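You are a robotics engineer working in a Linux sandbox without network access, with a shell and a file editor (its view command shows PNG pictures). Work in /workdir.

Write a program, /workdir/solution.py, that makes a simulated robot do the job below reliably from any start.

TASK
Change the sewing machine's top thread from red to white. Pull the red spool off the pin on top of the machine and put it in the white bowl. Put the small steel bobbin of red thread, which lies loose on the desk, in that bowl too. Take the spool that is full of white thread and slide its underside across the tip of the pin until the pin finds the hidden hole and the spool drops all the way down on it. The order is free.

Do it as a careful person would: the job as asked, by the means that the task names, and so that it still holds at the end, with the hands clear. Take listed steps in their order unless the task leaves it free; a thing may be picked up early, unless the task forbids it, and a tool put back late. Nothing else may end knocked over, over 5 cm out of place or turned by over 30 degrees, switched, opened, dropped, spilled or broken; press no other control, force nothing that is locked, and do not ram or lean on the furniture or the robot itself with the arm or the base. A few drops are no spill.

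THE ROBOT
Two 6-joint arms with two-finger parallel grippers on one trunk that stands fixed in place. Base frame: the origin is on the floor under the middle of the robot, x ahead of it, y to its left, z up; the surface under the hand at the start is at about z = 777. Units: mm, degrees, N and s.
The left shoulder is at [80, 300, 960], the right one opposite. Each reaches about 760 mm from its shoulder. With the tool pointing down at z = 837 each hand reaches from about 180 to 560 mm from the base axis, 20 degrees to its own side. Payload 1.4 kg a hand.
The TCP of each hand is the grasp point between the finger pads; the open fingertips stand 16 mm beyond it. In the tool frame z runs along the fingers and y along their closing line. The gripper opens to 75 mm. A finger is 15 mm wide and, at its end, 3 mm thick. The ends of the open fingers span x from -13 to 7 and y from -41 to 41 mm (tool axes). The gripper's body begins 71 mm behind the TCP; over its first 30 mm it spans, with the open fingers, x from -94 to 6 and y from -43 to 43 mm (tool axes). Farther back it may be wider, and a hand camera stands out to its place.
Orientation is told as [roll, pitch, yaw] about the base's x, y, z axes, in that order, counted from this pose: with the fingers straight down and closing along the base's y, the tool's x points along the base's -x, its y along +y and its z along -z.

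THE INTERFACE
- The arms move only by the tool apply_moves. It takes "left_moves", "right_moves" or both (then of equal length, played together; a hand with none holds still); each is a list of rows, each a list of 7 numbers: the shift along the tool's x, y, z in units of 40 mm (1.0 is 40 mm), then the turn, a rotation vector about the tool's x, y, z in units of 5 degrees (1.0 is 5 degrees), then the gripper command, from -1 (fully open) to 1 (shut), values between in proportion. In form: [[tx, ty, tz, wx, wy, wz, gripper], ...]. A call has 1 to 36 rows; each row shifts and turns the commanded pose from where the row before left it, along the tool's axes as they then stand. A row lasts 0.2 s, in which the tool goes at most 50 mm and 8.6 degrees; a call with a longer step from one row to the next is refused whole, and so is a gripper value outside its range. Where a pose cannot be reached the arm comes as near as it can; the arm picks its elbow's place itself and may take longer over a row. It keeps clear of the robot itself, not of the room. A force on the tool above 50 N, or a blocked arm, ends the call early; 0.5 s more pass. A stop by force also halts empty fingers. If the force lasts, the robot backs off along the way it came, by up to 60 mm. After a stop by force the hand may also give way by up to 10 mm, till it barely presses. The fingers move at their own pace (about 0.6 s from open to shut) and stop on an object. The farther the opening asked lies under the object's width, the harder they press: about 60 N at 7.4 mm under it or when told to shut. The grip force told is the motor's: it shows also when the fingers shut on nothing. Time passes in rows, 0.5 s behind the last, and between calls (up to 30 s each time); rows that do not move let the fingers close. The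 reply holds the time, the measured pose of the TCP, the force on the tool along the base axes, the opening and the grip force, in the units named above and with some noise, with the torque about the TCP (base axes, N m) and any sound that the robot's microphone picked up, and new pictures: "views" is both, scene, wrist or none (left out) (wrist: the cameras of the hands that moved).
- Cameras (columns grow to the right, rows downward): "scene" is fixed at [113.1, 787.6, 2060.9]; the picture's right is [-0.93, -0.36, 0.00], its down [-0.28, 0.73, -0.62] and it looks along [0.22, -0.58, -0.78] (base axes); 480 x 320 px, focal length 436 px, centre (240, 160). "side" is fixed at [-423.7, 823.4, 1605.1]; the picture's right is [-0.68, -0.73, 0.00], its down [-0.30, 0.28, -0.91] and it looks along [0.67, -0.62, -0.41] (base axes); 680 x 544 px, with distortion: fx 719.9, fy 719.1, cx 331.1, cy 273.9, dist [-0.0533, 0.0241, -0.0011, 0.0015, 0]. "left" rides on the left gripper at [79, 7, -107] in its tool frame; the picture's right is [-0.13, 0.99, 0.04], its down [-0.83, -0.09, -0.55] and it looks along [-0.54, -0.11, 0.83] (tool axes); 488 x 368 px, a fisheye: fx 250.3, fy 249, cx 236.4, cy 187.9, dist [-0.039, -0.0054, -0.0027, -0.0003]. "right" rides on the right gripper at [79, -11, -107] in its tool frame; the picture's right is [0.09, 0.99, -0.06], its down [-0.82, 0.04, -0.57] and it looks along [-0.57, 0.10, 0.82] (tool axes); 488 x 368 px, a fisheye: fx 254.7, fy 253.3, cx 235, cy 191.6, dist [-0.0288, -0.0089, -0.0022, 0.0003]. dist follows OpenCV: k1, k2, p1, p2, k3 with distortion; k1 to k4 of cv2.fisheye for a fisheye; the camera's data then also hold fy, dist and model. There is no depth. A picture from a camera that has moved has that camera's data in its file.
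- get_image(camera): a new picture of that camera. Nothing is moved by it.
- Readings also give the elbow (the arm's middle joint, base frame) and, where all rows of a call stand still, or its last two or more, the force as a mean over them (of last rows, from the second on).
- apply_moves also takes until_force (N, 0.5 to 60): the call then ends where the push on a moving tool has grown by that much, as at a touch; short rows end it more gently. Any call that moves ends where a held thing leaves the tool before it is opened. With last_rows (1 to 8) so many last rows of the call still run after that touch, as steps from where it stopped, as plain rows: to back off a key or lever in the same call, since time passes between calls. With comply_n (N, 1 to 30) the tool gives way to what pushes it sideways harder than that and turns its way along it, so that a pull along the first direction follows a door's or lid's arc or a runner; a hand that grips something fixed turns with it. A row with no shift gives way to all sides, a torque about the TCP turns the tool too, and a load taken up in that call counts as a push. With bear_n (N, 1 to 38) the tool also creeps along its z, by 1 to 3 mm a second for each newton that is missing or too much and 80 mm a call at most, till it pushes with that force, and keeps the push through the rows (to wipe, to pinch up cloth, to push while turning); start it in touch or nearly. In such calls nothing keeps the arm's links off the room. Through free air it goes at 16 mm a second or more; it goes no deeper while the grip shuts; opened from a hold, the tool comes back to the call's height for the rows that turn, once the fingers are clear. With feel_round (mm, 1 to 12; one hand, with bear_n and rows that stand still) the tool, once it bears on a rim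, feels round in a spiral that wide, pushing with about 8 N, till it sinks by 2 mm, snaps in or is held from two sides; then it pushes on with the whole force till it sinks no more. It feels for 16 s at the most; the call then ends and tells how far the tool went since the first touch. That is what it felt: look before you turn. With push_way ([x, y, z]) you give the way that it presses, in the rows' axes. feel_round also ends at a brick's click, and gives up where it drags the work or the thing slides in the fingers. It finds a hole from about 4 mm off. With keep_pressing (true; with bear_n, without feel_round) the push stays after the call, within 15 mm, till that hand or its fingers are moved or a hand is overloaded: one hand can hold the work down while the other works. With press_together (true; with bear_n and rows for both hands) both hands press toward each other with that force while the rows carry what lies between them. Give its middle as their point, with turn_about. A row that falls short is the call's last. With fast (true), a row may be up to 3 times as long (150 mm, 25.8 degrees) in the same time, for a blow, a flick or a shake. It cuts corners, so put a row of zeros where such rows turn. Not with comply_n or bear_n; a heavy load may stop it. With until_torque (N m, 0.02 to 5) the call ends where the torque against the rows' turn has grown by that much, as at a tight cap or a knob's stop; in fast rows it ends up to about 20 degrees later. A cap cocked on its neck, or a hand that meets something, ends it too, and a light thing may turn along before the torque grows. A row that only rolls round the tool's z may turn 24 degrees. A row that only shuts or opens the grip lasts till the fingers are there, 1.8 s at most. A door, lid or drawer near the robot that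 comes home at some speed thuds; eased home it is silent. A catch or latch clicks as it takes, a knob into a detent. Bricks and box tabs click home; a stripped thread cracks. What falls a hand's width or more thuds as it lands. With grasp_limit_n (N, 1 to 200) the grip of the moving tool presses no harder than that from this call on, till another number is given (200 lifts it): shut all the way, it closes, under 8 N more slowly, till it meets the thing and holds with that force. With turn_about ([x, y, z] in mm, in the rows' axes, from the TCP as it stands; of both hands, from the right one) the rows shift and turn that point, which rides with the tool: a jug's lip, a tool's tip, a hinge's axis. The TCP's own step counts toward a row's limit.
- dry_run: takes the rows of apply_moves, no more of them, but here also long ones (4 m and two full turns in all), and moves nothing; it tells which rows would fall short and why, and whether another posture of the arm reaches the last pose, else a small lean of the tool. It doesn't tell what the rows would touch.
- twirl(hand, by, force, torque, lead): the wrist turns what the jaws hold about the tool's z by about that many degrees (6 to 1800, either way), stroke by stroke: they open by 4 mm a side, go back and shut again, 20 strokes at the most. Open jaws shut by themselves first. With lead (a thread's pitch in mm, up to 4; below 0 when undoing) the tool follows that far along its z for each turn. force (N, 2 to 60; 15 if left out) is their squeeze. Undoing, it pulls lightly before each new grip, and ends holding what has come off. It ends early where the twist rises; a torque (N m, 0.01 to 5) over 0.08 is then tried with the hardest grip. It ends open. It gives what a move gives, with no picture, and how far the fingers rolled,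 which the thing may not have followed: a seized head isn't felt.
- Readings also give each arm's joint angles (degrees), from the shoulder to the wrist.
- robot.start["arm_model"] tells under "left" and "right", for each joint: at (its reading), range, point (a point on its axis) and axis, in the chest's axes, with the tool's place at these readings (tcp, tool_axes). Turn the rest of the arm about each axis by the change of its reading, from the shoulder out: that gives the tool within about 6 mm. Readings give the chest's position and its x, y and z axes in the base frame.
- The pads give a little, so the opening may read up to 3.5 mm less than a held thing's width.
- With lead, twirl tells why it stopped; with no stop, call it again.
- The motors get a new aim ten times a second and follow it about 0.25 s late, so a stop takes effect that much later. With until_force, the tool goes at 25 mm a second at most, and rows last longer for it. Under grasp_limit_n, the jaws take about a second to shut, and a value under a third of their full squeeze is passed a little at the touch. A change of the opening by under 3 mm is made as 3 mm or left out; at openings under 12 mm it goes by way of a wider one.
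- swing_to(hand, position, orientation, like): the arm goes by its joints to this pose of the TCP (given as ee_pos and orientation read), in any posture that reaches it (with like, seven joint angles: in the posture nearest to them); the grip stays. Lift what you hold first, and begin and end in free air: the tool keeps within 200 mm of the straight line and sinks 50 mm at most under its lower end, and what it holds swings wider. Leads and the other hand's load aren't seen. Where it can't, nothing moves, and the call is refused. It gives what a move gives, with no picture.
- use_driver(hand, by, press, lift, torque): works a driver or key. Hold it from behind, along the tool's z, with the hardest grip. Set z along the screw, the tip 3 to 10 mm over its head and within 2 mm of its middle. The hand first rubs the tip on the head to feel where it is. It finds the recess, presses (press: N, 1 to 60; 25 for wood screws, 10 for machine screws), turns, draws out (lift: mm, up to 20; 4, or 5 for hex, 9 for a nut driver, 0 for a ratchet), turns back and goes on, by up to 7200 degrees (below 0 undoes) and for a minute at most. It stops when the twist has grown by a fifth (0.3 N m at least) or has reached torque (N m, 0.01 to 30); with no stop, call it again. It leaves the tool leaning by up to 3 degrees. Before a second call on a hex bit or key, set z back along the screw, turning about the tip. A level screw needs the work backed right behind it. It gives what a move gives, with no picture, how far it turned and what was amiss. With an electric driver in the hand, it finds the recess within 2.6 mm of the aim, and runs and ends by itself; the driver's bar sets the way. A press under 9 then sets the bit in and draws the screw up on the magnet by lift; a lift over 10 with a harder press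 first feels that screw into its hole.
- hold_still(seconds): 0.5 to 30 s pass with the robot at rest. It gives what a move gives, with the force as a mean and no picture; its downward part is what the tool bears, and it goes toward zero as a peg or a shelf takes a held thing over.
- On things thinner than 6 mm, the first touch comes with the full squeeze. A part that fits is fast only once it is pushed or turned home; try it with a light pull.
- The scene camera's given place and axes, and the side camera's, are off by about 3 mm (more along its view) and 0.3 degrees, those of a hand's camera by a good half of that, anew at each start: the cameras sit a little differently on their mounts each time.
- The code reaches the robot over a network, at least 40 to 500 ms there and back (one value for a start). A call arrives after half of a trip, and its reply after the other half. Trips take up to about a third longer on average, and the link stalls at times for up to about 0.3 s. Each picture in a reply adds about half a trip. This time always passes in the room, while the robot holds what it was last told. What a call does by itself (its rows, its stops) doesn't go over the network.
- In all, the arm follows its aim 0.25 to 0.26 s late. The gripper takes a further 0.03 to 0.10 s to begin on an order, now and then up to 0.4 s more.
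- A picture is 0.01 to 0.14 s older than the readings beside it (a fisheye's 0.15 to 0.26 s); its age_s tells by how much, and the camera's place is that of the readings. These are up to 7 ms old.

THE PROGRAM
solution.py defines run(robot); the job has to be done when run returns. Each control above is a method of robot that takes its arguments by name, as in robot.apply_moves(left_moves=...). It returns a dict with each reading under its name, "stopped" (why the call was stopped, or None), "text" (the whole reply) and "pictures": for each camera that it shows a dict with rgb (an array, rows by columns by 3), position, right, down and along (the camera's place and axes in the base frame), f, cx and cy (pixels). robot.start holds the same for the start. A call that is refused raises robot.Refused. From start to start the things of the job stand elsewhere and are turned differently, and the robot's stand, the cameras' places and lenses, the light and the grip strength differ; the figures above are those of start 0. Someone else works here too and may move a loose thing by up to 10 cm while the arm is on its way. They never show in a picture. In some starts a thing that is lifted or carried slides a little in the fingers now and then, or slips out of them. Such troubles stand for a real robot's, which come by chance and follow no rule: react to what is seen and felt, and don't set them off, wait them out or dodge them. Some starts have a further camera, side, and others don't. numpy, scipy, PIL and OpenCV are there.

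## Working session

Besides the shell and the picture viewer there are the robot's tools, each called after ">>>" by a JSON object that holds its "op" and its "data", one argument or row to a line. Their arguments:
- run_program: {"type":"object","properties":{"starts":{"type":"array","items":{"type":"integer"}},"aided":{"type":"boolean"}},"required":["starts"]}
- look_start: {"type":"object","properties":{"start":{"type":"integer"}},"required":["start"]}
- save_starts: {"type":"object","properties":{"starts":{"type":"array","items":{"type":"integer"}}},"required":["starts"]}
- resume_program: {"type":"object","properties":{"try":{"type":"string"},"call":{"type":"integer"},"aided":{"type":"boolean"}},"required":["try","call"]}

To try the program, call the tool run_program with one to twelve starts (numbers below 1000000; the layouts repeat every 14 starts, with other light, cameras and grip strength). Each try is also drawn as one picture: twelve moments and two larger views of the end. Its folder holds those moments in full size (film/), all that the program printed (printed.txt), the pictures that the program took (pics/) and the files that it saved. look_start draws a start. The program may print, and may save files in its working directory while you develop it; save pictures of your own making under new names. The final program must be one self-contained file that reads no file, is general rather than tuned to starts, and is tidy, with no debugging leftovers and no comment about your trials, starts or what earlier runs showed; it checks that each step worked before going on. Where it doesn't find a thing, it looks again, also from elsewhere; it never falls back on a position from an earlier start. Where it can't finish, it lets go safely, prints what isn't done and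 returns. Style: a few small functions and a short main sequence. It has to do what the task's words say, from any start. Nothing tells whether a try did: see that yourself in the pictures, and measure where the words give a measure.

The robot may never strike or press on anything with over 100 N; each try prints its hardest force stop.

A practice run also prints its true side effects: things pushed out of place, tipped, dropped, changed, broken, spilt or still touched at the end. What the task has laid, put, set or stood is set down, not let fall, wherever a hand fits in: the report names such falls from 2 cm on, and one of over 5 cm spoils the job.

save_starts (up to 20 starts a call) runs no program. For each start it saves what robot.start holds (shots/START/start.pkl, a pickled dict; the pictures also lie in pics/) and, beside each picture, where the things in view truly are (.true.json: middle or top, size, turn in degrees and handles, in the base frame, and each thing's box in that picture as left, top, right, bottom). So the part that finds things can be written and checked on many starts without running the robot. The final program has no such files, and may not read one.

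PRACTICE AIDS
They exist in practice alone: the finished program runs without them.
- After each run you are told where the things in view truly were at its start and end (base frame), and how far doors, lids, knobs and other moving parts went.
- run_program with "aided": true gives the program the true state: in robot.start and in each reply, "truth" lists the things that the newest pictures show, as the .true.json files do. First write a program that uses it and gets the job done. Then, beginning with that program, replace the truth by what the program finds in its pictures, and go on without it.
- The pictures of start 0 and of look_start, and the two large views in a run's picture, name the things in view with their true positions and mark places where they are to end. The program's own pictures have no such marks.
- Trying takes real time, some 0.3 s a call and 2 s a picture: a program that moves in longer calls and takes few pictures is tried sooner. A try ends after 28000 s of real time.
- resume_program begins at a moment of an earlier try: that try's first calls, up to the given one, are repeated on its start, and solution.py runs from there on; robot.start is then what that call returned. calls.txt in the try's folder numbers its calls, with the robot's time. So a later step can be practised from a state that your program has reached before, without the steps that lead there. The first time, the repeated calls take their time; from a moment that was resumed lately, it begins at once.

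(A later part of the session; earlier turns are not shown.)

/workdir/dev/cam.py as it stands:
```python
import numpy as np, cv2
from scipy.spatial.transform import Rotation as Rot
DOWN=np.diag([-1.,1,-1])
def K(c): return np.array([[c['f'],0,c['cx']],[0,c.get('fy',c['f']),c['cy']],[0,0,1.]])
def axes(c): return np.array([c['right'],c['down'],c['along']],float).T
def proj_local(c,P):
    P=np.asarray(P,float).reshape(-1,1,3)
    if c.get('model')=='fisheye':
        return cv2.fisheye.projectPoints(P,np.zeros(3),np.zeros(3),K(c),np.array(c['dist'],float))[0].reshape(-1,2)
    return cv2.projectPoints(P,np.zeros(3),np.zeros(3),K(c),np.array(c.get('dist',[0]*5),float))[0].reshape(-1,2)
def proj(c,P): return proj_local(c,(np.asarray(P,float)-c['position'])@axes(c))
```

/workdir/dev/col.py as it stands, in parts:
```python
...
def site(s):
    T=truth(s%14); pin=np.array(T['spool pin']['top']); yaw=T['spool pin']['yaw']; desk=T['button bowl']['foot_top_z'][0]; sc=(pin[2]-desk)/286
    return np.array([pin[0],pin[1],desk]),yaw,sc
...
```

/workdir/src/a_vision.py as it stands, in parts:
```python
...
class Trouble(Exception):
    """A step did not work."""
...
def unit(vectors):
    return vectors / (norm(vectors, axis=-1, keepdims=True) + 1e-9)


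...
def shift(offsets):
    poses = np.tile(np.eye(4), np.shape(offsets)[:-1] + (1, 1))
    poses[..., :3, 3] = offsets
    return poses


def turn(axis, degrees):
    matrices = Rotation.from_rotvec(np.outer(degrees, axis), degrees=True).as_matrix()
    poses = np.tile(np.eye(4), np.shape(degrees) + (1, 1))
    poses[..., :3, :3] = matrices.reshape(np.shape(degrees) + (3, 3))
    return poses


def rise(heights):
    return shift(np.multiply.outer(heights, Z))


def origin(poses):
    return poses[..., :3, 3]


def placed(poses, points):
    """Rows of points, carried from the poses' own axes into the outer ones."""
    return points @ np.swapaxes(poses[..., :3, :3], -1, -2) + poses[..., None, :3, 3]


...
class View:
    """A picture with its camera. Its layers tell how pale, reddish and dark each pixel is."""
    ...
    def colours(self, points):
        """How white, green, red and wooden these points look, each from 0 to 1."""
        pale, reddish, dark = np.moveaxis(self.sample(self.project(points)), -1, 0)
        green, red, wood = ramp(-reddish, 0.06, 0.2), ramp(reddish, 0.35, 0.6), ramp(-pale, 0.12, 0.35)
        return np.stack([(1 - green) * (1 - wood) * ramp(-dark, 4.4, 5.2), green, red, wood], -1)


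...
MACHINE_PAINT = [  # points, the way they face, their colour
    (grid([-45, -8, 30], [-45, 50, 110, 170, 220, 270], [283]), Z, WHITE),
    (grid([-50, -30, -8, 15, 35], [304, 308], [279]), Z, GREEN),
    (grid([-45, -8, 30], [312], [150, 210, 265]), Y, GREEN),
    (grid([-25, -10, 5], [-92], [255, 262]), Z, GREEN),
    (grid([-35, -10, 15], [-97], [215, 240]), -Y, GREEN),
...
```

```bash
cd /workdir; ls; cat src/a_vision.py
```

```text
dev
pics
runs
shots
solution.py
src
start0
"""Change a sewing machine's top thread from red to white.

Units are mm and degrees. A pose is a 4x4 matrix; most functions also take stacks of them.
Shapes are given at their nominal size and are multiplied by the measured scale.
"""
from dataclasses import dataclass

import cv2
import numpy as np
from numpy.linalg import inv, norm
from scipy.optimize import least_squares
from scipy.spatial.transform import Rotation

RNG = np.random.default_rng(0)
X, Y, Z = np.eye(3)


class Trouble(Exception):
    """A step did not work."""


# ---------------------------------------------------------------- geometry

def unit(vectors):
    return vectors / (norm(vectors, axis=-1, keepdims=True) + 1e-9)


def ramp(values, low, high):
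    return np.clip((values - low) / (high - low), 0, 1)


def grid(*ranges):
    """All combinations of the ranges, one in each row."""
    return np.stack(np.meshgrid(*ranges, indexing="ij"), -1).reshape(-1, len(ranges)).astype(float)


def shift(offsets):
    poses = np.tile(np.eye(4), np.shape(offsets)[:-1] + (1, 1))
    poses[..., :3, 3] = offsets
    return poses


def turn(axis, degrees):
    matrices = Rotation.from_rotvec(np.outer(degrees, axis), degrees=True).as_matrix()
    poses = np.tile(np.eye(4), np.shape(degrees) + (1, 1))
    poses[..., :3, :3] = matrices.reshape(np.shape(degrees) + (3, 3))
    return poses


def rise(heights):
    return shift(np.multiply.outer(heights, Z))


def origin(poses):
    return poses[..., :3, 3]


def placed(poses, points):
    """Rows of points, carried from the poses' own axes into the outer ones."""
    return points @ np.swapaxes(poses[..., :3, :3], -1, -2) + poses[..., None, :3, 3]


def maximise(score, spread, samples, rounds=30):
    """The best score within +-spread and where it lies: a random scan, then evolution."""
    crowd = RNG.uniform(-1, 1, (samples, len(spread))) * spread
    crowd[0] = 0
    marks = score(crowd)
    for _ in range(rounds):
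        best = np.argsort(-marks)[:25]
        a, b, c = crowd[RNG.choice(best, (3, 50))]
        young = np.clip(a + 0.7 * (b - c), -np.array(spread), spread)
        crowd, marks = np.vstack([crowd[best], young]), np.r_[marks[best], score(young)]
    return marks.max(), crowd[marks.argmax()]


# ---------------------------------------------------------------- pictures

PALE, REDDISH, DARK = np.diag([4.0, 3.0, 3.0])
WHITE, GREEN, RED, WOOD = range(4)


class View:
    """A picture with its camera. Its layers tell how pale, reddish and dark each pixel is."""

    def __init__(self, picture, correction=np.eye(4)):
        pose = shift(picture["position"])
        pose[:3, :3] = np.transpose([picture[axis] for axis in ("right", "down", "along")])
        self.pose, self.picture = correction @ pose, picture
        rgb = np.float32(picture["rgb"])
        lowest = np.where(rgb.max(2) < 250, rgb.min(2), 0)
        white = np.median(rgb[lowest >= np.percentile(lowest, 95)], 0) + 1
        rgb = cv2.GaussianBlur(rgb, (0, 0), 0.7) * white.mean() / white
        r, g, b = cv2.split(np.log(rgb + 20))
        self.layers = cv2.merge([b - r, r - g, -(r + g + b) / 3])

    def project(self, points):
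        lens = self.picture
        local = (points - origin(self.pose)) @ self.pose[:3, :3]
        aside = np.hypot(local[..., 0], local[..., 1]) + 1e-9
        radius, terms = np.arctan2(aside, local[..., 2]), list(lens.get("dist", []))
        if lens.get("model") != "fisheye":
            radius, terms = np.tan(np.minimum(radius, 1)), terms[:2]
        radius = np.minimum(radius, 1.5)
        radius *= np.polyval(terms[::-1] + [1], radius ** 2)
        focal = lens["f"], lens.get("fy", lens["f"])
        return local[..., :2] * (radius / aside)[..., None] * focal + (lens["cx"], lens["cy"])

    def sample(self, pixels):
        """The layers at these pixels; not a number outside the picture."""
        rows = np.float32(pixels - 0.5).reshape(len(pixels), -1, 2)
        values = cv2.remap(self.layers, rows, None, cv2.INTER_LINEAR, borderValue=[np.nan] * 3)
        return values.reshape(pixels.shape[:-1] + (3,))

    def colours(self, points):
        """How white, green, red and wooden these points look, each from 0 to 1."""
        pale, reddish, dark = np.moveaxis(self.sample(self.project(points)), -1, 0)
        green, red, wood = ramp(-reddish, 0.06, 0.2), ramp(reddish, 0.35, 0.6), ramp(-pale, 0.12, 0.35)
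        return np.stack([(1 - green) * (1 - wood) * ramp(-dark, 4.4, 5.2), green, red, wood], -1)


# ---------------------------------------------------------------- the things

def loop(radii, angles, heights):
    """A closed line on a body of revolution, through five corners. Angle 0 faces the camera."""
    radius, angle, height = (np.interp(np.linspace(0, 4, 33), range(5), np.broadcast_to(corners, 5))
                             for corners in (radii, np.radians(angles), heights))
    return np.c_[radius * np.cos(angle), radius * np.sin(angle), height]


def disc(radius, height):
    return loop(radius, [0, 90, 180, 270, 360], height)


def band(radius, half):
    return loop(radius, [86, -86, -86, 86, 86], np.multiply(half, [1, 1, -1, -1, 1]))


def outline(radius, half):
    return loop(radius, [86, 274, 274, 446, 446], np.multiply(half, [1, 1, -1, -1, 1]))


@dataclass(frozen=True, eq=False)
class Thing:
    """A body of revolution about its z; its patches are (border, how it differs from around)."""
    name: str
    radius: float
    half: float
    patches: tuple


RED_SPOOL = Thing("red spool", 13.5, 25.1, ((band(12.8, 22), REDDISH),))
WHITE_SPOOL = Thing("white spool", 13.5, 25.1, ((outline(13.2, 25.1), PALE), (disc(4, 25.1), DARK)))
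BOBBIN = Thing("bobbin", 10.2, 5.8,
               ((disc(10.2, 5.8), PALE), (disc(3, 5.8), DARK), (band(9.3, 5), REDDISH)))
BOWL = Thing("bowl", 59.5, 20.7, ((disc(59.5, 20), PALE),))
PIN = Thing("pin", 2.5, 23, ((outline(2.5, 23), DARK),))


def likeness(view, thing, scale, centres, axes):
    """How well the picture shows the thing's borders at each centre and axis, from 0 to 1."""
    to_eye = origin(view.pose) - centres
    axes = np.where(np.sum(axes * to_eye, 1, keepdims=True) < 0, -axes, axes)
    across = unit(np.cross(axes, to_eye))
    frames = scale * np.stack([np.cross(across, axes), across, axes], 1)
    total, weights = 0, 1e-9
    for border, contrast in thing.patches:
        pixels = view.project(centres[:, None] + border @ frames)
        middle, step = (pixels[:, 1:] + pixels[:, :-1]) / 2, np.diff(pixels, axis=1)
        inward, length = unit(step[..., ::-1] * [1, -1]), norm(step, axis=-1) + 1e-9
        change = np.nan_to_num(view.sample(middle + 1.3 * inward) - view.sample(middle - 1.3 * inward))
        edge = np.maximum(change @ contrast, 0) + np.minimum(2 * abs(change[..., 2]), 0.3)
        weight = np.sqrt(np.maximum(-np.sum(np.sum(middle * inward, -1) * length, 1), 0))
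        total = total + weight * np.average(edge / (edge + 0.7), 1, length)
        weights = weights + weight
    return total / weights


def fit(view, thing, scale, guess, spread, samples=400):
    """Likeness and pose of the thing, sought along the guess's x, y, z and turned about its y."""
    def score(steps):
        poses = guess @ shift(steps[:, :3]) @ turn(Y, steps[:, 3])
        return likeness(view, thing, scale, origin(poses), poses[:, :3, 2])

    mark, step = maximise(score, spread, samples)
    return mark, guess @ shift(step[:3]) @ turn(Y, step[3])


# The machine's frame lies on the desk under the pin: x to its back, y to its needle end.
PIN_FOOT = 286
DESK_HEIGHT = 750
MACHINE_BOXES = np.array([
    [(-97, -72, 0), (75, 312, 74)],       # bed
    [(-78, -66, 74), (55, 65, 272)],      # column
    [(-64, -60, 135), (48, 312, 284)],    # arm and head
    [(-75, 220, 74), (20, 312, 230)],     # needle and buttons
    [(-97, -32, 110), (-78, 16, 237)],    # dials
    [(-50, -99, 189), (30, -66, 269)],    # hand wheel
    [(-108, -30, 35), (-97, 270, 76)]])   # slider and cover handle
MACHINE_PAINT = [  # points, the way they face, their colour
    (grid([-45, -8, 30], [-45, 50, 110, 170, 220, 270], [283]), Z, WHITE),
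    (grid([-50, -30, -8, 15, 35], [304, 308], [279]), Z, GREEN),
    (grid([-45, -8, 30], [312], [150, 210, 265]), Y, GREEN),
    (grid([-25, -10, 5], [-92], [255, 262]), Z, GREEN),
    (grid([-35, -10, 15], [-97], [215, 240]), -Y, GREEN),
    (grid([-93], [-20, 4], [135, 213]), -X, GREEN),
    (grid([0], [0], [300, 306, 312, 318]), Z, RED),
    (grid([-97], range(-50, 300, 42), [8]), -X, WHITE),
    (grid([-105], range(-50, 300, 42), [0]), -X, WOOD),
    (grid([90], range(-50, 300, 68), [0]), X, WOOD),
    (grid([-80, -30, 50], [-90], [0]), -Y, WOOD),
    (grid([-80, -10, 60], [325], [0]), Y, WOOD)]


def machine_likeness(views, frames, scales):
    """How well the machine's colours appear in the views for each frame and scale."""
    marks = 0
    for view in views:
        for points, facing, colour in MACHINE_PAINT:
            points = placed(frames, np.multiply.outer(scales, points))
            faces_eye = np.einsum("npk,nk->np", origin(view.pose) - points, frames[:, :3, :3] @ facing) > 0
            marks = marks + np.nansum((view.colours(points)[..., colour] - 0.3) * faces_eye, 1)
    return marks


def find_machine(views):
    """The machine's rough frame and scale, sought all over the room ahead of the robot."""
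    def unpack(steps):
        bearing, distance, yaw, scale = (steps + [0, 720, 0, 1]).T
        return turn(Z, bearing) @ shift(np.outer(distance, X)) @ turn(Z, yaw) @ rise(DESK_HEIGHT * scale), scale

    trials = [maximise(lambda steps: machine_likeness(views, *unpack(steps)), [70, 280, 45, 0.1], 20000, 50)
              for _ in range(3)]
    frames, scales = unpack(max(trials, key=lambda trial: trial[0])[1][None])
    return frames[0], scales[0]
```

```bash
cd /workdir; cat dev/kin.py; cat dev/col.py dev/summ.py dev/sheet.py; cat solution.py; ls runs
```

```text
import numpy as np, pickle
from scipy.spatial.transform import Rotation as Rot
np.set_printoptions(precision=1,suppress=True,linewidth=200)
DOWN=np.diag([-1.,1,-1]); UP=np.array([0,0,1.])
LOW=np.array([-148,-88,14,-88,-88,-118.]); HIGH=np.array([148,118,175,88,88,118.])
def rot(seq,*a): return Rot.from_euler(seq,a if len(a)>1 else a[0],degrees=True).as_matrix()
def base(h): return np.array([60,300. if h=='left' else -300,960])
def frame(az,pitch,roll=0): return rot('ZYZ',az,180-pitch,roll)
def fk(h,q):
    Z=rot('z',q[0]); d=lambda a: Z@np.array([np.sin(np.radians(a)),0,np.cos(np.radians(a))])
    s=base(h)+20*d(90); e=s+264*d(q[1]); w=e+252.3*d(q[1]+q[2]-13.75); W=w+73.9*d(q[1]+q[2]+q[3])
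    R=Z@rot('YXZ',q[1]+q[2]+q[3],q[4],q[5])
    return W+R@[44,0,166.8],R
def ik(h,p,R):
    W=p-R@[44,0,166.8]-base(h); az=np.degrees(np.arctan2(W[1],W[0]))
    f,a,b=Rot.from_matrix(rot('z',-az)@R).as_euler('YXZ',degrees=True); f%=360
    r=np.hypot(*W[:2])-20-73.9*np.sin(np.radians(f)); z=W[2]-73.9*np.cos(np.radians(f)); d=np.hypot(r,z)
    if d>516 or d<30: return None
    q2=np.degrees(np.arctan2(r,z)-np.arccos((264**2+d*d-252.3**2)/(2*264*d)))
    q3=np.degrees(np.arccos((d*d-264**2-252.3**2)/(2*264*252.3)))+13.75
    q=np.array([az,q2,q3,f-q2-q3,a,b])
    return q if (q>LOW).all() and (q<HIGH).all() else None
class Arm:
    def __init__(s,robot,h):
        s.robot=robot; s.h=h; s.r=robot.start; s.grip=-1; s.n=0
    @property
    def p(s): return np.array(s.r[s.h+'_ee_pos'])
    @property
    def R(s): return rot('xyz',*s.r[s.h+'_orientation'])@DOWN
    def play(s,rows,**k):
        for i in range(0,len(rows),36):
            s.r=s.robot.apply_moves(**{s.h+'_moves':[[float(v) for v in r]+[s.grip] for r in rows[i:i+36]]},**k)
            if s.r['stopped']: print('STOP',s.r['stopped']); break
    def follow(s,poses,**k):
        rows=[np.r_[R0.T@(p1-p0)/40,Rot.from_matrix(R0.T@R1).as_rotvec(degrees=True)/5] for (p0,R0),(p1,R1) in zip(poses,poses[1:])]
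        s.play(rows,**k)
    def line(s,p,R=None,step=25,**k):
        p0,R0=s.p,s.R; R=R0 if R is None else R
        w=Rot.from_matrix(R0.T@R).as_rotvec(); n=int(max(np.linalg.norm(p-p0)/step,np.degrees(np.linalg.norm(w))/6))+1
        s.follow([(p0+(p-p0)*t,R0@Rot.from_rotvec(w*t).as_matrix()) for t in np.linspace(0,1,n+1)],**k)
    def joint(s,p,R):
        q0=ik(s.h,s.p,s.R); q1=ik(s.h,p,R); n=int(np.abs(q1-q0).max()/3)+1
        s.follow([fk(s.h,q0+(q1-q0)*t) for t in np.linspace(0,1,n+1)])
    def settle(s,p,R,n=3):
        for i in range(n):
            if np.linalg.norm(s.p-p)<1: break
            s.line(p,R)
    def jaw(s,gap,**k):
        s.grip=float(1-2*gap/75); s.play([np.zeros(6)]*2,**k)
    def shot(s,tag=''):
        r=s.robot.get_image(camera=s.h); c=r['pictures'][s.h]; s.n+=1
        pickle.dump(dict(c=c,p=s.p,R=s.R,truth=r.get('truth'),tag=tag,r={k:v for k,v in s.r.items() if k!='pictures'}),open(f'shot_{s.h}_{s.n:02d}.pkl','wb'))
        print('shot',s.n,tag,s.p,s.r[s.h+'_joint angles'],s.r[s.h+'_ft_force'],s.r[s.h+'_finger_gap'],s.r[s.h+'_finger_force'])
        return c
def thing(r,n): 
    t=[t for t in r['truth'] if t['name']==n]
    return np.array(t[0].get('centre',t[0].get('top'))) if t else None
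def azim(h,p): d=p-base(h); return np.degrees(np.arctan2(d[1],d[0]))
import sys,pickle; sys.path.insert(0,'/workdir/dev')
from cam import *
from summ import truth
np.set_printoptions(precision=2,suppress=True,linewidth=200)
def site(s):
    T=truth(s%14); pin=np.array(T['spool pin']['top']); yaw=T['spool pin']['yaw']; desk=T['button bowl']['foot_top_z'][0]; sc=(pin[2]-desk)/286
    return np.array([pin[0],pin[1],desk]),yaw,sc
if __name__=='__main__':
    out={}; kinds=set()
    for s in range(100):
        d=pickle.load(open(f'shots/{s}/start.pkl','rb')); c=d['pictures']['scene']; o,yaw,sc=site(s)
        kinds.add(tuple((k,v.get('model'),v['rgb'].shape[:2]) for k,v in d['pictures'].items()))
        T=truth(s)
        for n in ['white thread spool','red bobbin','button bowl','red thread spool']:
            if n in T and T[n]['centre']!=truth(s%14)[n]['centre']: print('differs',s,n)
        Rm=Rot.from_euler('z',yaw,degrees=True).as_matrix()
        im=c['rgb'].astype(np.float32); lum=im.min(2); m=(lum>np.percentile(lum,85))&(im.max(2)<250)
        w=np.median(im[m],0) if m.any() else np.ones(3); L=np.log(im*w.mean()/w+12)
        def at(P,rad,key=None):
            u=np.int32(np.round(proj(c,o+sc*Rm@P)[0])); p=L[max(u[1]-rad,0):u[1]+rad+1,max(u[0]-rad,0):u[0]+rad+1].reshape(-1,3)
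            if len(p)<9: return [np.nan]*3
            if key is not None: p=p[np.argsort(-(p@key))[:20]]
            p=np.median(p,0); return [p[0]-p[1],p[1]-p[2],p[1]]
        out.setdefault('red',[]).append(at([0,0,311],8,[1,-1,0])); out.setdefault('wood',[]).append(at([150,-250,0],8)); out.setdefault('top',[]).append(at([-5,140,283],3))
        out.setdefault('green',[]).append(at([-5,305,275],12,[-1,1,0])); out.setdefault('wb',[]).append([np.log(w[0]/w[1]),np.log(w[1]/w[2]),0])
        out.setdefault('cam',[]).append((c['position']-o)@Rm)
    print(kinds)
    for k,v in out.items(): print(k); print(np.nanpercentile(np.array(v),[0,5,50,95,100],axis=0).T)
    print(np.argsort(np.array(out['red'])[:,0])[:6],np.sort(np.array(out['red'])[:,0])[:6])
import json,pickle,glob,sys
import numpy as np, cv2
def truth(s):
    T={}
    for f in glob.glob(f'/workdir/shots/{s}/pics/*.true.json'):
        for t in json.load(open(f))['things']: T.setdefault(t['name'],t)
    return T
if __name__=='__main__':
    names=set()
    for s in range(20):
        T=truth(s); names|=set(T)
        d=pickle.load(open(f'shots/{s}/start.pkl','rb'))
        print(s, list(d['pictures']), d['left_ee_pos'], d['right_ee_pos'], d['chest position'], d['pictures']['scene']['position'], d['pictures']['scene']['f'])
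        for n in T:
            if any(w in n for w in ['spool','bowl','red bobbin']) or n=='sewing machine':
                t=T[n]; print('    ',n,t.get('centre',t.get('top')),t.get('size'),t.get('yaw'),t.get('tilt'),t.get('foot_top_z'))
    print(names)
import sys,glob,cv2,numpy as np
out=sys.argv[1]; cols=int(sys.argv[2]); fs=sys.argv[3:]
ims=[]
for f in fs:
    im=cv2.imread(f); im=cv2.resize(im,(488,368)) if im.shape[:2]!=(368,488) else im
    cv2.putText(im,f.split('/')[1].split('_')[-1]+' '+f.split('/')[-1][:-4],(5,20),0,0.6,(0,255,0),2); ims.append(im)
while len(ims)%cols: ims.append(np.zeros_like(ims[0]))
cv2.imwrite(out,np.vstack([np.hstack(ims[i:i+cols]) for i in range(0,len(ims),cols)]))
import sys; sys.path.insert(0,'/workdir/dev')
from kin import *
def run(robot):
    a=Arm(robot,'right'); b=thing(robot.start,'button bowl')
    def show(t): print(t,a.p,a.r['right_orientation'],a.r['right_ft_force'],a.r['stopped'])
    a.jaw(0)
    for r in [0,20,30,38,46]:
        g=b+[-20,-r,45]; g[0]=b[0]
        R=frame(0,10); g=g-R@[0,0,16]
        a.line(g,R); a.settle(g,R); 
        a.line(g-[0,0,70],R,until_force=9); show(f'r={r} tip {a.p+a.R@[0,0,16]-b+[0,0,22]}')
        if r==0:
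            print([l for l in a.r['text'].split('\n') if not l.startswith('left')])
            a.play([np.zeros(6)]*3); show('zero')
        a.line(a.p+[0,0,40]); show('up40')
    a.line(np.array([500,-350,1000.]),frame(0,60)); show('s')
    a.play([[0,0,1,0,0,0]]*2+[[-1,0,0,0,0,0]]*8); show('far'); print(a.r['text'][-400:])
    a.play([[1,0,0,0,0,0]]*8+[[0,0,-1,0,0,0]]*2); show('back')
002_start0
003_start0
004_start0
004_start10
004_start3
005_start0
```

View /workdir/start0/pics/000_scene.png

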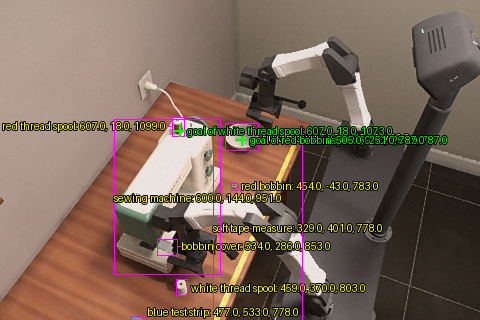

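View /workdir/start0/pics/000_side.png

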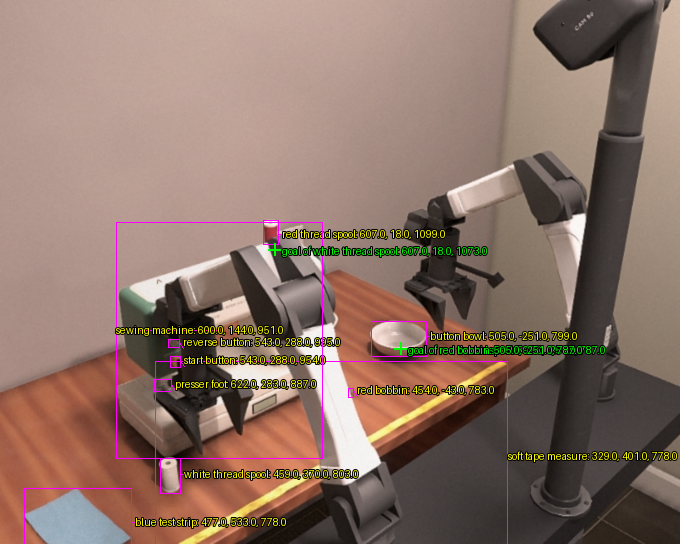

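```bash
cd /workdir; ls runs/003_start0 runs/003_start0/pics runs/004_start3/pics runs/005_start0; cat runs/005_start0/printed.txt | head -40; python3 dev/sheet.py dev/s.png 3 $(ls runs/003_start0/pics/*right.png | head -9)
```

```text
runs/003_start0:
calls.txt
film
film.png
pics
printed.txt
shot_right_01.pkl
shot_right_02.pkl
shot_right_03.pkl
shot_right_04.pkl
shot_right_05.pkl
shot_right_06.pkl
shot_right_07.pkl
shot_right_08.pkl
shot_right_09.pkl
shot_right_10.pkl
shot_right_11.pkl
solution.py

runs/003_start0/pics:
000_left.json
000_left.png
000_right.json
000_right.png
000_scene.json
000_scene.png
000_side.json
000_side.png
004_right.json
004_right.png
006_right.json
006_right.png
008_right.json
008_right.png
011_right.json
011_right.png
013_right.json
013_right.png
016_right.json
016_right.png
017_side.json
017_side.png
018_scene.json
018_scene.png
020_right.json
020_right.png
023_right.json
023_right.png
025_right.json
025_right.png
027_right.json
027_right.png
030_right.json
030_right.png
031_side.json
031_side.png
032_scene.json
032_scene.png

runs/004_start3/pics:
000_left.json
000_left.png
000_right.json
000_right.png
000_scene.json
000_scene.png
000_side.json
000_side.png
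011_right.json
011_right.png
014_right.json
014_right.png
103_right.json
103_right.png

runs/005_start0:
calls.txt
film
film.png
pics
printed.txt
solution.py
r=0 tip [ 4.8 -0.2  2.9] [ 506.9 -251.2  795.6] [0.2, -10.6, -0.3] [0.8, -0.1, 2.0] None
['clock: 8.1', 'right_ee_pos: [506.9, -251.2, 795.6]', 'right_orientation: [0.2, -10.6, -0.3]', 'right_ft_force: [0.8, -0.1, 2.0]', 'right_wrist_torque: [0.01, 0.06, -0.02]', 'right_finger_gap: 0.0', 'right_finger_force: 46.1', 'right_joint angles: [6.0, 47.9, 0.0, 78.4, 43.1, 91.0, 6.2]', 'right_elbow: [275.0, -277.2, 1136.8]', "right joints allow a turn about the tool's z of: [110.0, -130.0]", 'chest position: [-0.1, -0.0, 960.1]', 'chest axes: [[1.0, 0.0, 0.0], [0.0, 1.0, 0.0], [0.0, 0.0, 1.0]]']
zero [ 506.9 -251.2  795.6] [0.2, -10.6, -0.3] [1.5, 0.1, 1.2] None
up40 [ 500.3 -252.3  819. ] [-0.2, -8.6, -0.3] [0.7, 0.8, -2.5] None
r=20 tip [  3.9 -20.3   6.6] [ 505.8 -271.4  799.3] [0.2, -11.2, 0.0] [-0.9, -0.1, 0.8] None
up40 [ 500.6 -271.3  824.2] [0.1, -9.4, 0.1] [1.1, 1.0, -2.6] None
r=30 tip [  0.7 -29.    3.5] [ 502.8 -280.   796.2] [0.0, -10.4, -0.1] [-0.1, 0.2, 0.5] None
up40 [ 495.4 -281.3  823. ] [-0.1, -8.8, -0.2] [0.0, -0.3, -3.1] None
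r=38 tip [  3.9 -38.8   6.4] [ 505.8 -289.9  799.1] [0.2, -11.3, -0.1] [0.6, -0.5, 0.9] None
up40 [ 500.4 -289.4  825.1] [0.1, -9.4, -0.1] [-0.6, 0.3, -3.6] None
r=46 tip [  8.8 -46.5  10.1] [ 510.5 -297.5  802.8] [0.0, -11.9, -0.1] [2.8, 0.1, 1.2] None
up40 [ 505.3 -299.1  830.8] [0.0, -10.3, 0.0] [-0.6, 0.3, -2.9] None
s [ 502.7 -350.8 1004.8] [0.3, -60.5, 0.0] [2.5, 0.0, 0.8] None
far [ 660.  -348.4 1142.7] [0.2, -61.7, 0.5] [0.0, -0.5, 2.7] None

right_joint angles: [-6.0, 47.6, 0.0, 17.6, 53.3, 84.1, -3.1]
right_elbow: [274.1, -322.0, 1138.0]
right hand out of reach, approached as far as the arm can: row 7 (row 7: the arm is stretched; short by 11.0 mm and 0.0 degrees)
right joints allow a turn about the tool's z of: [120.0, -110.0]
chest position: [-0.2, -0.0, 960.1]
chest axes: [[1.0, 0.0, 0.0001], [0.0, 1.0, 0.0], [-0.0001, 0.0, 1.0]]
back [ 443.3 -350.   893.9] [0.5, -61.9, -0.5] [3.9, 0.0, -1.9] None
```

View /workdir/dev/s.png

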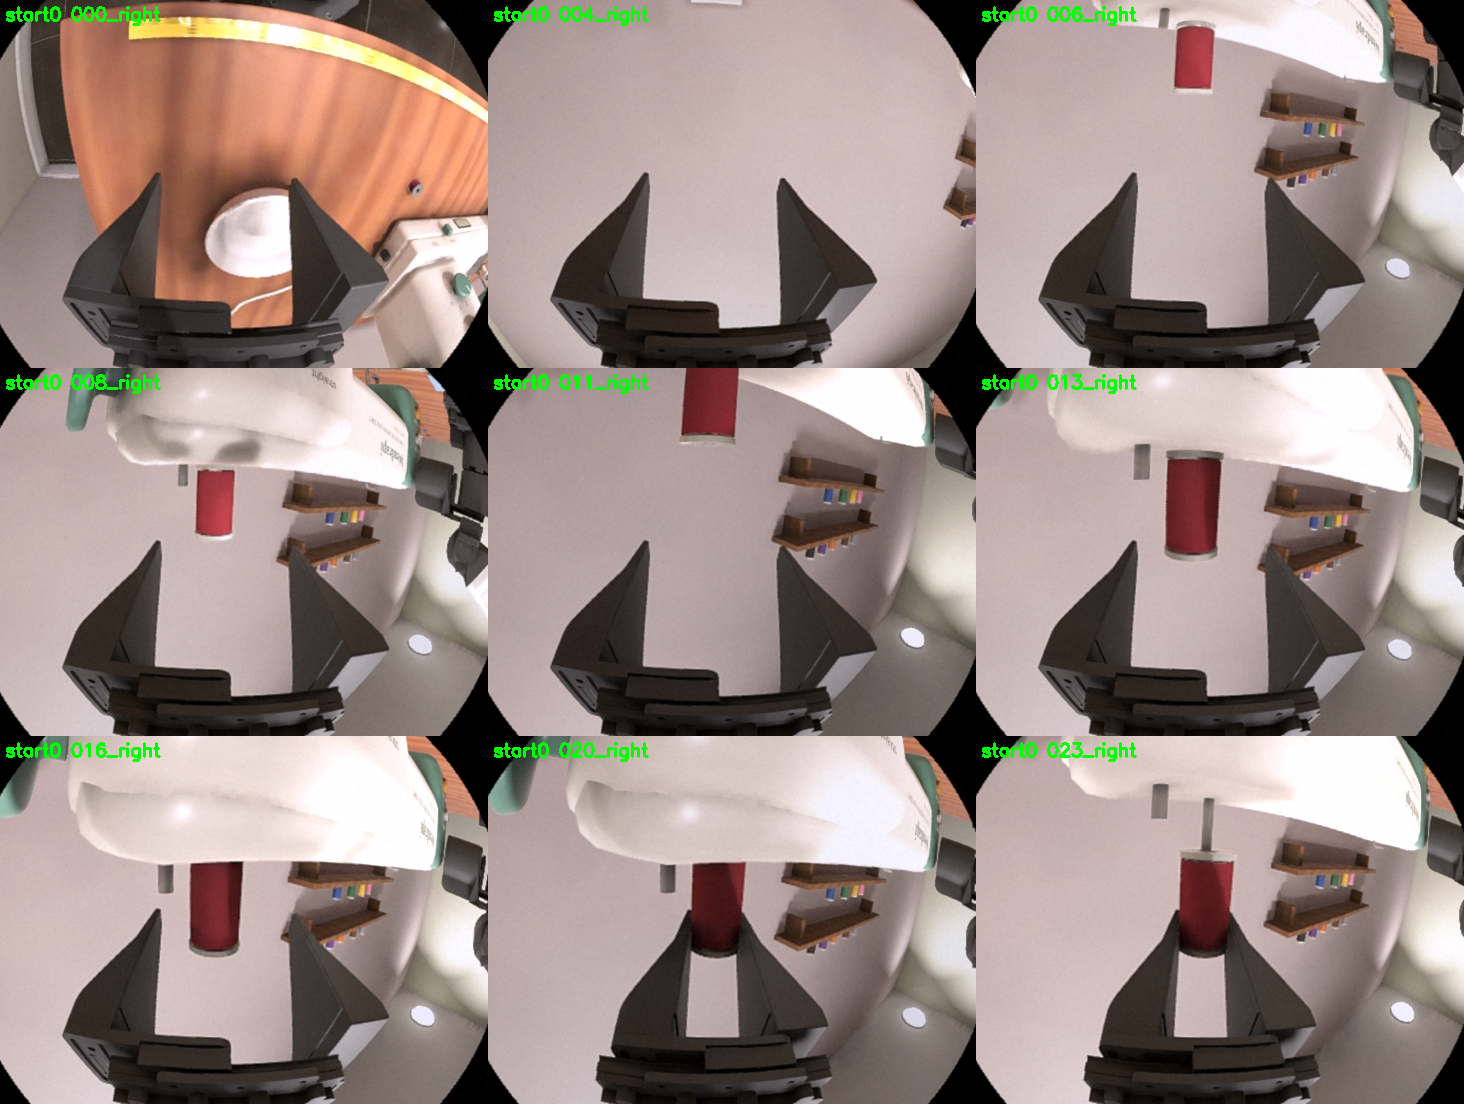

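```bash
cd /workdir; cat > src/b_arm.py <<'EOF'


# ---------------------------------------------------------------- the arms

# A posture is the arm's azimuth, its wrist's place out and up from the shoulder, and three wrist angles.
UPPER_ARM, FOREARM, ELBOW_BEND, SHOULDER_OUT, WRIST_LINK = 264, 252.3, 13.75, 20, 73.9
WRIST_TO_TCP = np.array([44, 0, 166.8])
FINGERTIP = 16
POSTURE_MM = np.array([10, 1, 1, 5, 5, 5])
HAND_SPHERES = np.array([  # x, y, z in the tool's axes, and radius
    *[(x, side * y, z, radius) for side in (-1, 1) for x, y, z, radius in
      [(-4, 29, -14, 8), (-12, 30, -45, 17), (-40, 30, -55, 15), (-18, 26, -88, 26), (-72, 26, -88, 26)]],
    (-44, 0, -130, 35), (-44, 0, -180, 45), (40, 0, -112, 15), (82, 0, -109, 22)])
LOAD_SPHERE = (0, 0, 0, 35)
PLATFORM = np.array([[(-600, -800, -960), (85, 800, -100)]])


def pose_of(postures):
    azimuth, out, up, dip, swing, roll = np.moveaxis(postures, -1, 0)
    wrist = turn(Z, azimuth) @ shift(np.stack([out + SHOULDER_OUT, 0 * out, up], -1))
    return wrist @ turn(Y, dip) @ rise(WRIST_LINK) @ turn(X, swing) @ turn(Z, roll) @ shift(WRIST_TO_TCP)


def posture_of(poses):
    x, y, z = np.moveaxis(origin(poses @ shift(-WRIST_TO_TCP)), -1, 0)
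    azimuth = np.degrees(np.arctan2(y, x))
    m = turn(Z, -azimuth) @ poses
    dip = np.arctan2(m[..., 0, 2], m[..., 2, 2]) % (2 * np.pi)
    swing, roll = -np.arcsin(np.clip(m[..., 1, 2], -1, 1)), np.arctan2(m[..., 1, 0], m[..., 1, 1])
    out, up = np.hypot(x, y) - SHOULDER_OUT - WRIST_LINK * np.sin(dip), z - WRIST_LINK * np.cos(dip)
    return np.stack([azimuth, out, up, *np.degrees([dip, swing, roll])], -1)


def arm_of(postures):
    """For rows of postures: how far they are from the arm's limits, and points along the forearm."""
    azimuth, out, up, dip, swing, roll = postures.T
    wrist = up + 1j * out
    cosine = (UPPER_ARM ** 2 + abs(wrist) ** 2 - FOREARM ** 2) / (2 * UPPER_ARM * abs(wrist))
    elbow = UPPER_ARM * np.exp(1j * (np.angle(wrist) - np.arccos(np.clip(cosine, -1, 1))))
    bend = dip - np.angle(wrist - elbow, deg=True) - ELBOW_BEND
    slack = np.min([2 * (UPPER_ARM + FOREARM - 3 - abs(wrist)), out - 120, 3 * (100 - abs(azimuth)),
                    3 * (86 - abs(bend)), 3 * (80 - abs(swing)), 3 * (116 - abs(roll))], 0)
    forearm = np.linspace(elbow, wrist, 5, axis=1)
    points = np.stack([forearm.imag + SHOULDER_OUT, 0 * forearm.real, forearm.real], -1)
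    return slack, placed(turn(Z, azimuth), points)


def box_distance(points, boxes):
    """From each point to the nearest of the boxes; below zero inside one."""
    nearest = np.inf
    for low, high in boxes:
        beyond = np.maximum(low - points, points - high)
        nearest = np.minimum(nearest, norm(np.maximum(beyond, 0), axis=-1) + np.minimum(beyond.max(-1), 0))
    return nearest


class Hand:
    """An arm with its gripper and camera. Root and error turn what it tells into where it truly is."""

    def __init__(self, robot, side):
        self.robot, self.side, self.reply = robot, side, robot.start
        outward = 1 if side == "left" else -1
        self.told_root = self.root = shift([60, 300 * outward, 960])
        self.rest = np.array([25 * outward, 230, 220, 165, 0, 0])
        self.error, self.opening = np.zeros(6), 75
        self.mount = inv(self.told_pose()) @ View(robot.start["pictures"][side]).pose

    def read(self, name):
        return np.array(self.reply[f"{self.side}_{name}"])

    def told_pose(self):
        roll, pitch, yaw = self.read("orientation")
        return shift(self.read("ee_pos")) @ turn(Z, yaw) @ turn(Y, pitch) @ turn(X, roll) @ turn(Y, 180)

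    def posture(self):
        return posture_of(inv(self.told_root) @ self.told_pose()) + self.error

    def pose(self):
        return self.root @ pose_of(self.posture())

    def posture_at(self, poses):
        return posture_of(inv(self.root) @ poses)

    def view(self):
        picture = self.robot.get_image(camera=self.side)["pictures"][self.side]
        return View(picture, self.pose() @ inv(self.told_pose()))

    def play(self, rows, **options):
        rows = np.c_[rows, np.full(len(rows), 1 - 2 * self.opening / 75)]
        for first in range(0, len(rows), 36):
            moves = {f"{self.side}_moves": rows[first:first + 36].tolist()}
            self.reply = self.robot.apply_moves(**moves, **options)
            if self.reply["stopped"]:
                return False
        return True

    def follow(self, postures, pace=28):
        """Go through the postures, about pace mm in each row."""
        stops = np.vstack([self.posture(), postures]) - self.error
        lengths = np.r_[0, np.cumsum(norm(np.diff(stops, axis=0) * POSTURE_MM, axis=1))]
        marks = np.linspace(0, lengths[-1], int(lengths[-1] / pace) + 2)
        poses = pose_of(np.transpose([np.interp(marks, lengths, column) for column in stops.T]))
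        steps = inv(poses[:-1]) @ poses[1:]
        turns = Rotation.from_matrix(steps[:, :3, :3]).as_rotvec(degrees=True)
        if not self.play(np.c_[origin(steps) / 40, turns / 5]):
            raise Trouble(f"the {self.side} arm stopped: {self.reply['stopped']}")

    def move(self, target, within=1.5, tries=5):
        """Go straight to a near pose, and make up for what the soft joints leave short."""
        for _ in range(tries):
            self.follow(self.posture_at(target), pace=10)
            if norm(origin(self.pose() - target)) < within:
                return

    def grip(self, opening, force=40):
        self.opening = opening
        self.play(np.zeros((3, 6)), grasp_limit_n=force)
EOF
cat > dev/t_paint.py <<'EOF'
import sys,pickle; sys.path.insert(0,'/workdir/dev'); sys.path.insert(0,'/workdir/src')
from a_vision import *
from col import site
np.set_printoptions(precision=1,suppress=True,linewidth=220)
V=[]
for s in range(100):
    d=pickle.load(open(f'/workdir/shots/{s}/start.pkl','rb')); o,yaw,sc=site(s)
    for c in ('scene','side'): V.append((View(d['pictures'][c]),shift(o)@turn(Z,yaw),sc,c))
def rate(points,facing,colour,cam=None):
    R=[]
    for v,F,sc,c in V:
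        if cam and c!=cam: continue
        P=placed(F,sc*points); f=unit(origin(v.pose)-P)@(F[:3,:3]@facing)>0.15
        R.append(np.where(f,v.colours(P)[...,colour],np.nan))
    return np.nanmean(R,0)
if __name__=='__main__':
    for p,f,c in MACHINE_PAINT: print(c,f,rate(p,f,c,'scene'))
    E=np.array([placed(inv(F),origin(v.pose)[None])[0] for v,F,sc,c in V if c=='scene']); print(np.percentile(E,[0,10,50,90,100],axis=0))
EOF
python3 dev/t_paint.py 2>&1 | tail -20
```

```text
/workdir/dev/t_paint.py:15: RuntimeWarning: Mean of empty slice
  return np.nanmean(R,0)
0 [0. 0. 1.] [1.  1.  1.  0.9 0.9 0.8 0.9 0.9 1.  0.9 0.9 0.9 0.9 0.9 0.9 0.9 0.9 0.8]
1 [0. 0. 1.] [0.2 0.2 0.2 0.2 0.2 0.2 0.2 0.2 0.1 0.1]
1 [0. 1. 0.] [0.  0.2 0.2 0.  0.3 0.2 0.  0.1 0.2]
1 [0. 0. 1.] [0.7 0.6 0.7 0.7 0.6 0.5]
1 [-0. -1. -0.] [0.3 0.7 0.4 0.5 0.2 0.6]
1 [-1. -0. -0.] [0.4 0.6 0.4 0.5]
2 [0. 0. 1.] [0.8 0.8 0.6 0.3]
0 [-1. -0. -0.] [0.3 0.2 0.4 0.3 0.3 0.2 0.2 0.3 0.2]
3 [-1. -0. -0.] [0.8 0.7 0.7 0.7 0.7 0.6 0.8 0.8 0.8]
3 [1. 0. 0.] [nan nan nan nan nan nan]
3 [-0. -1. -0.] [0.8 0.8 0.8]
3 [0. 1. 0.] [0.9 0.8 0.8]
[[-1123.6  -995.1   449. ]
 [ -770.5  -680.6   854.5]
 [  -38.9  -180.5  1074.2]
 [  139.3   885.   1334.1]
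 [  190.5  1176.6  1515.1]]
```

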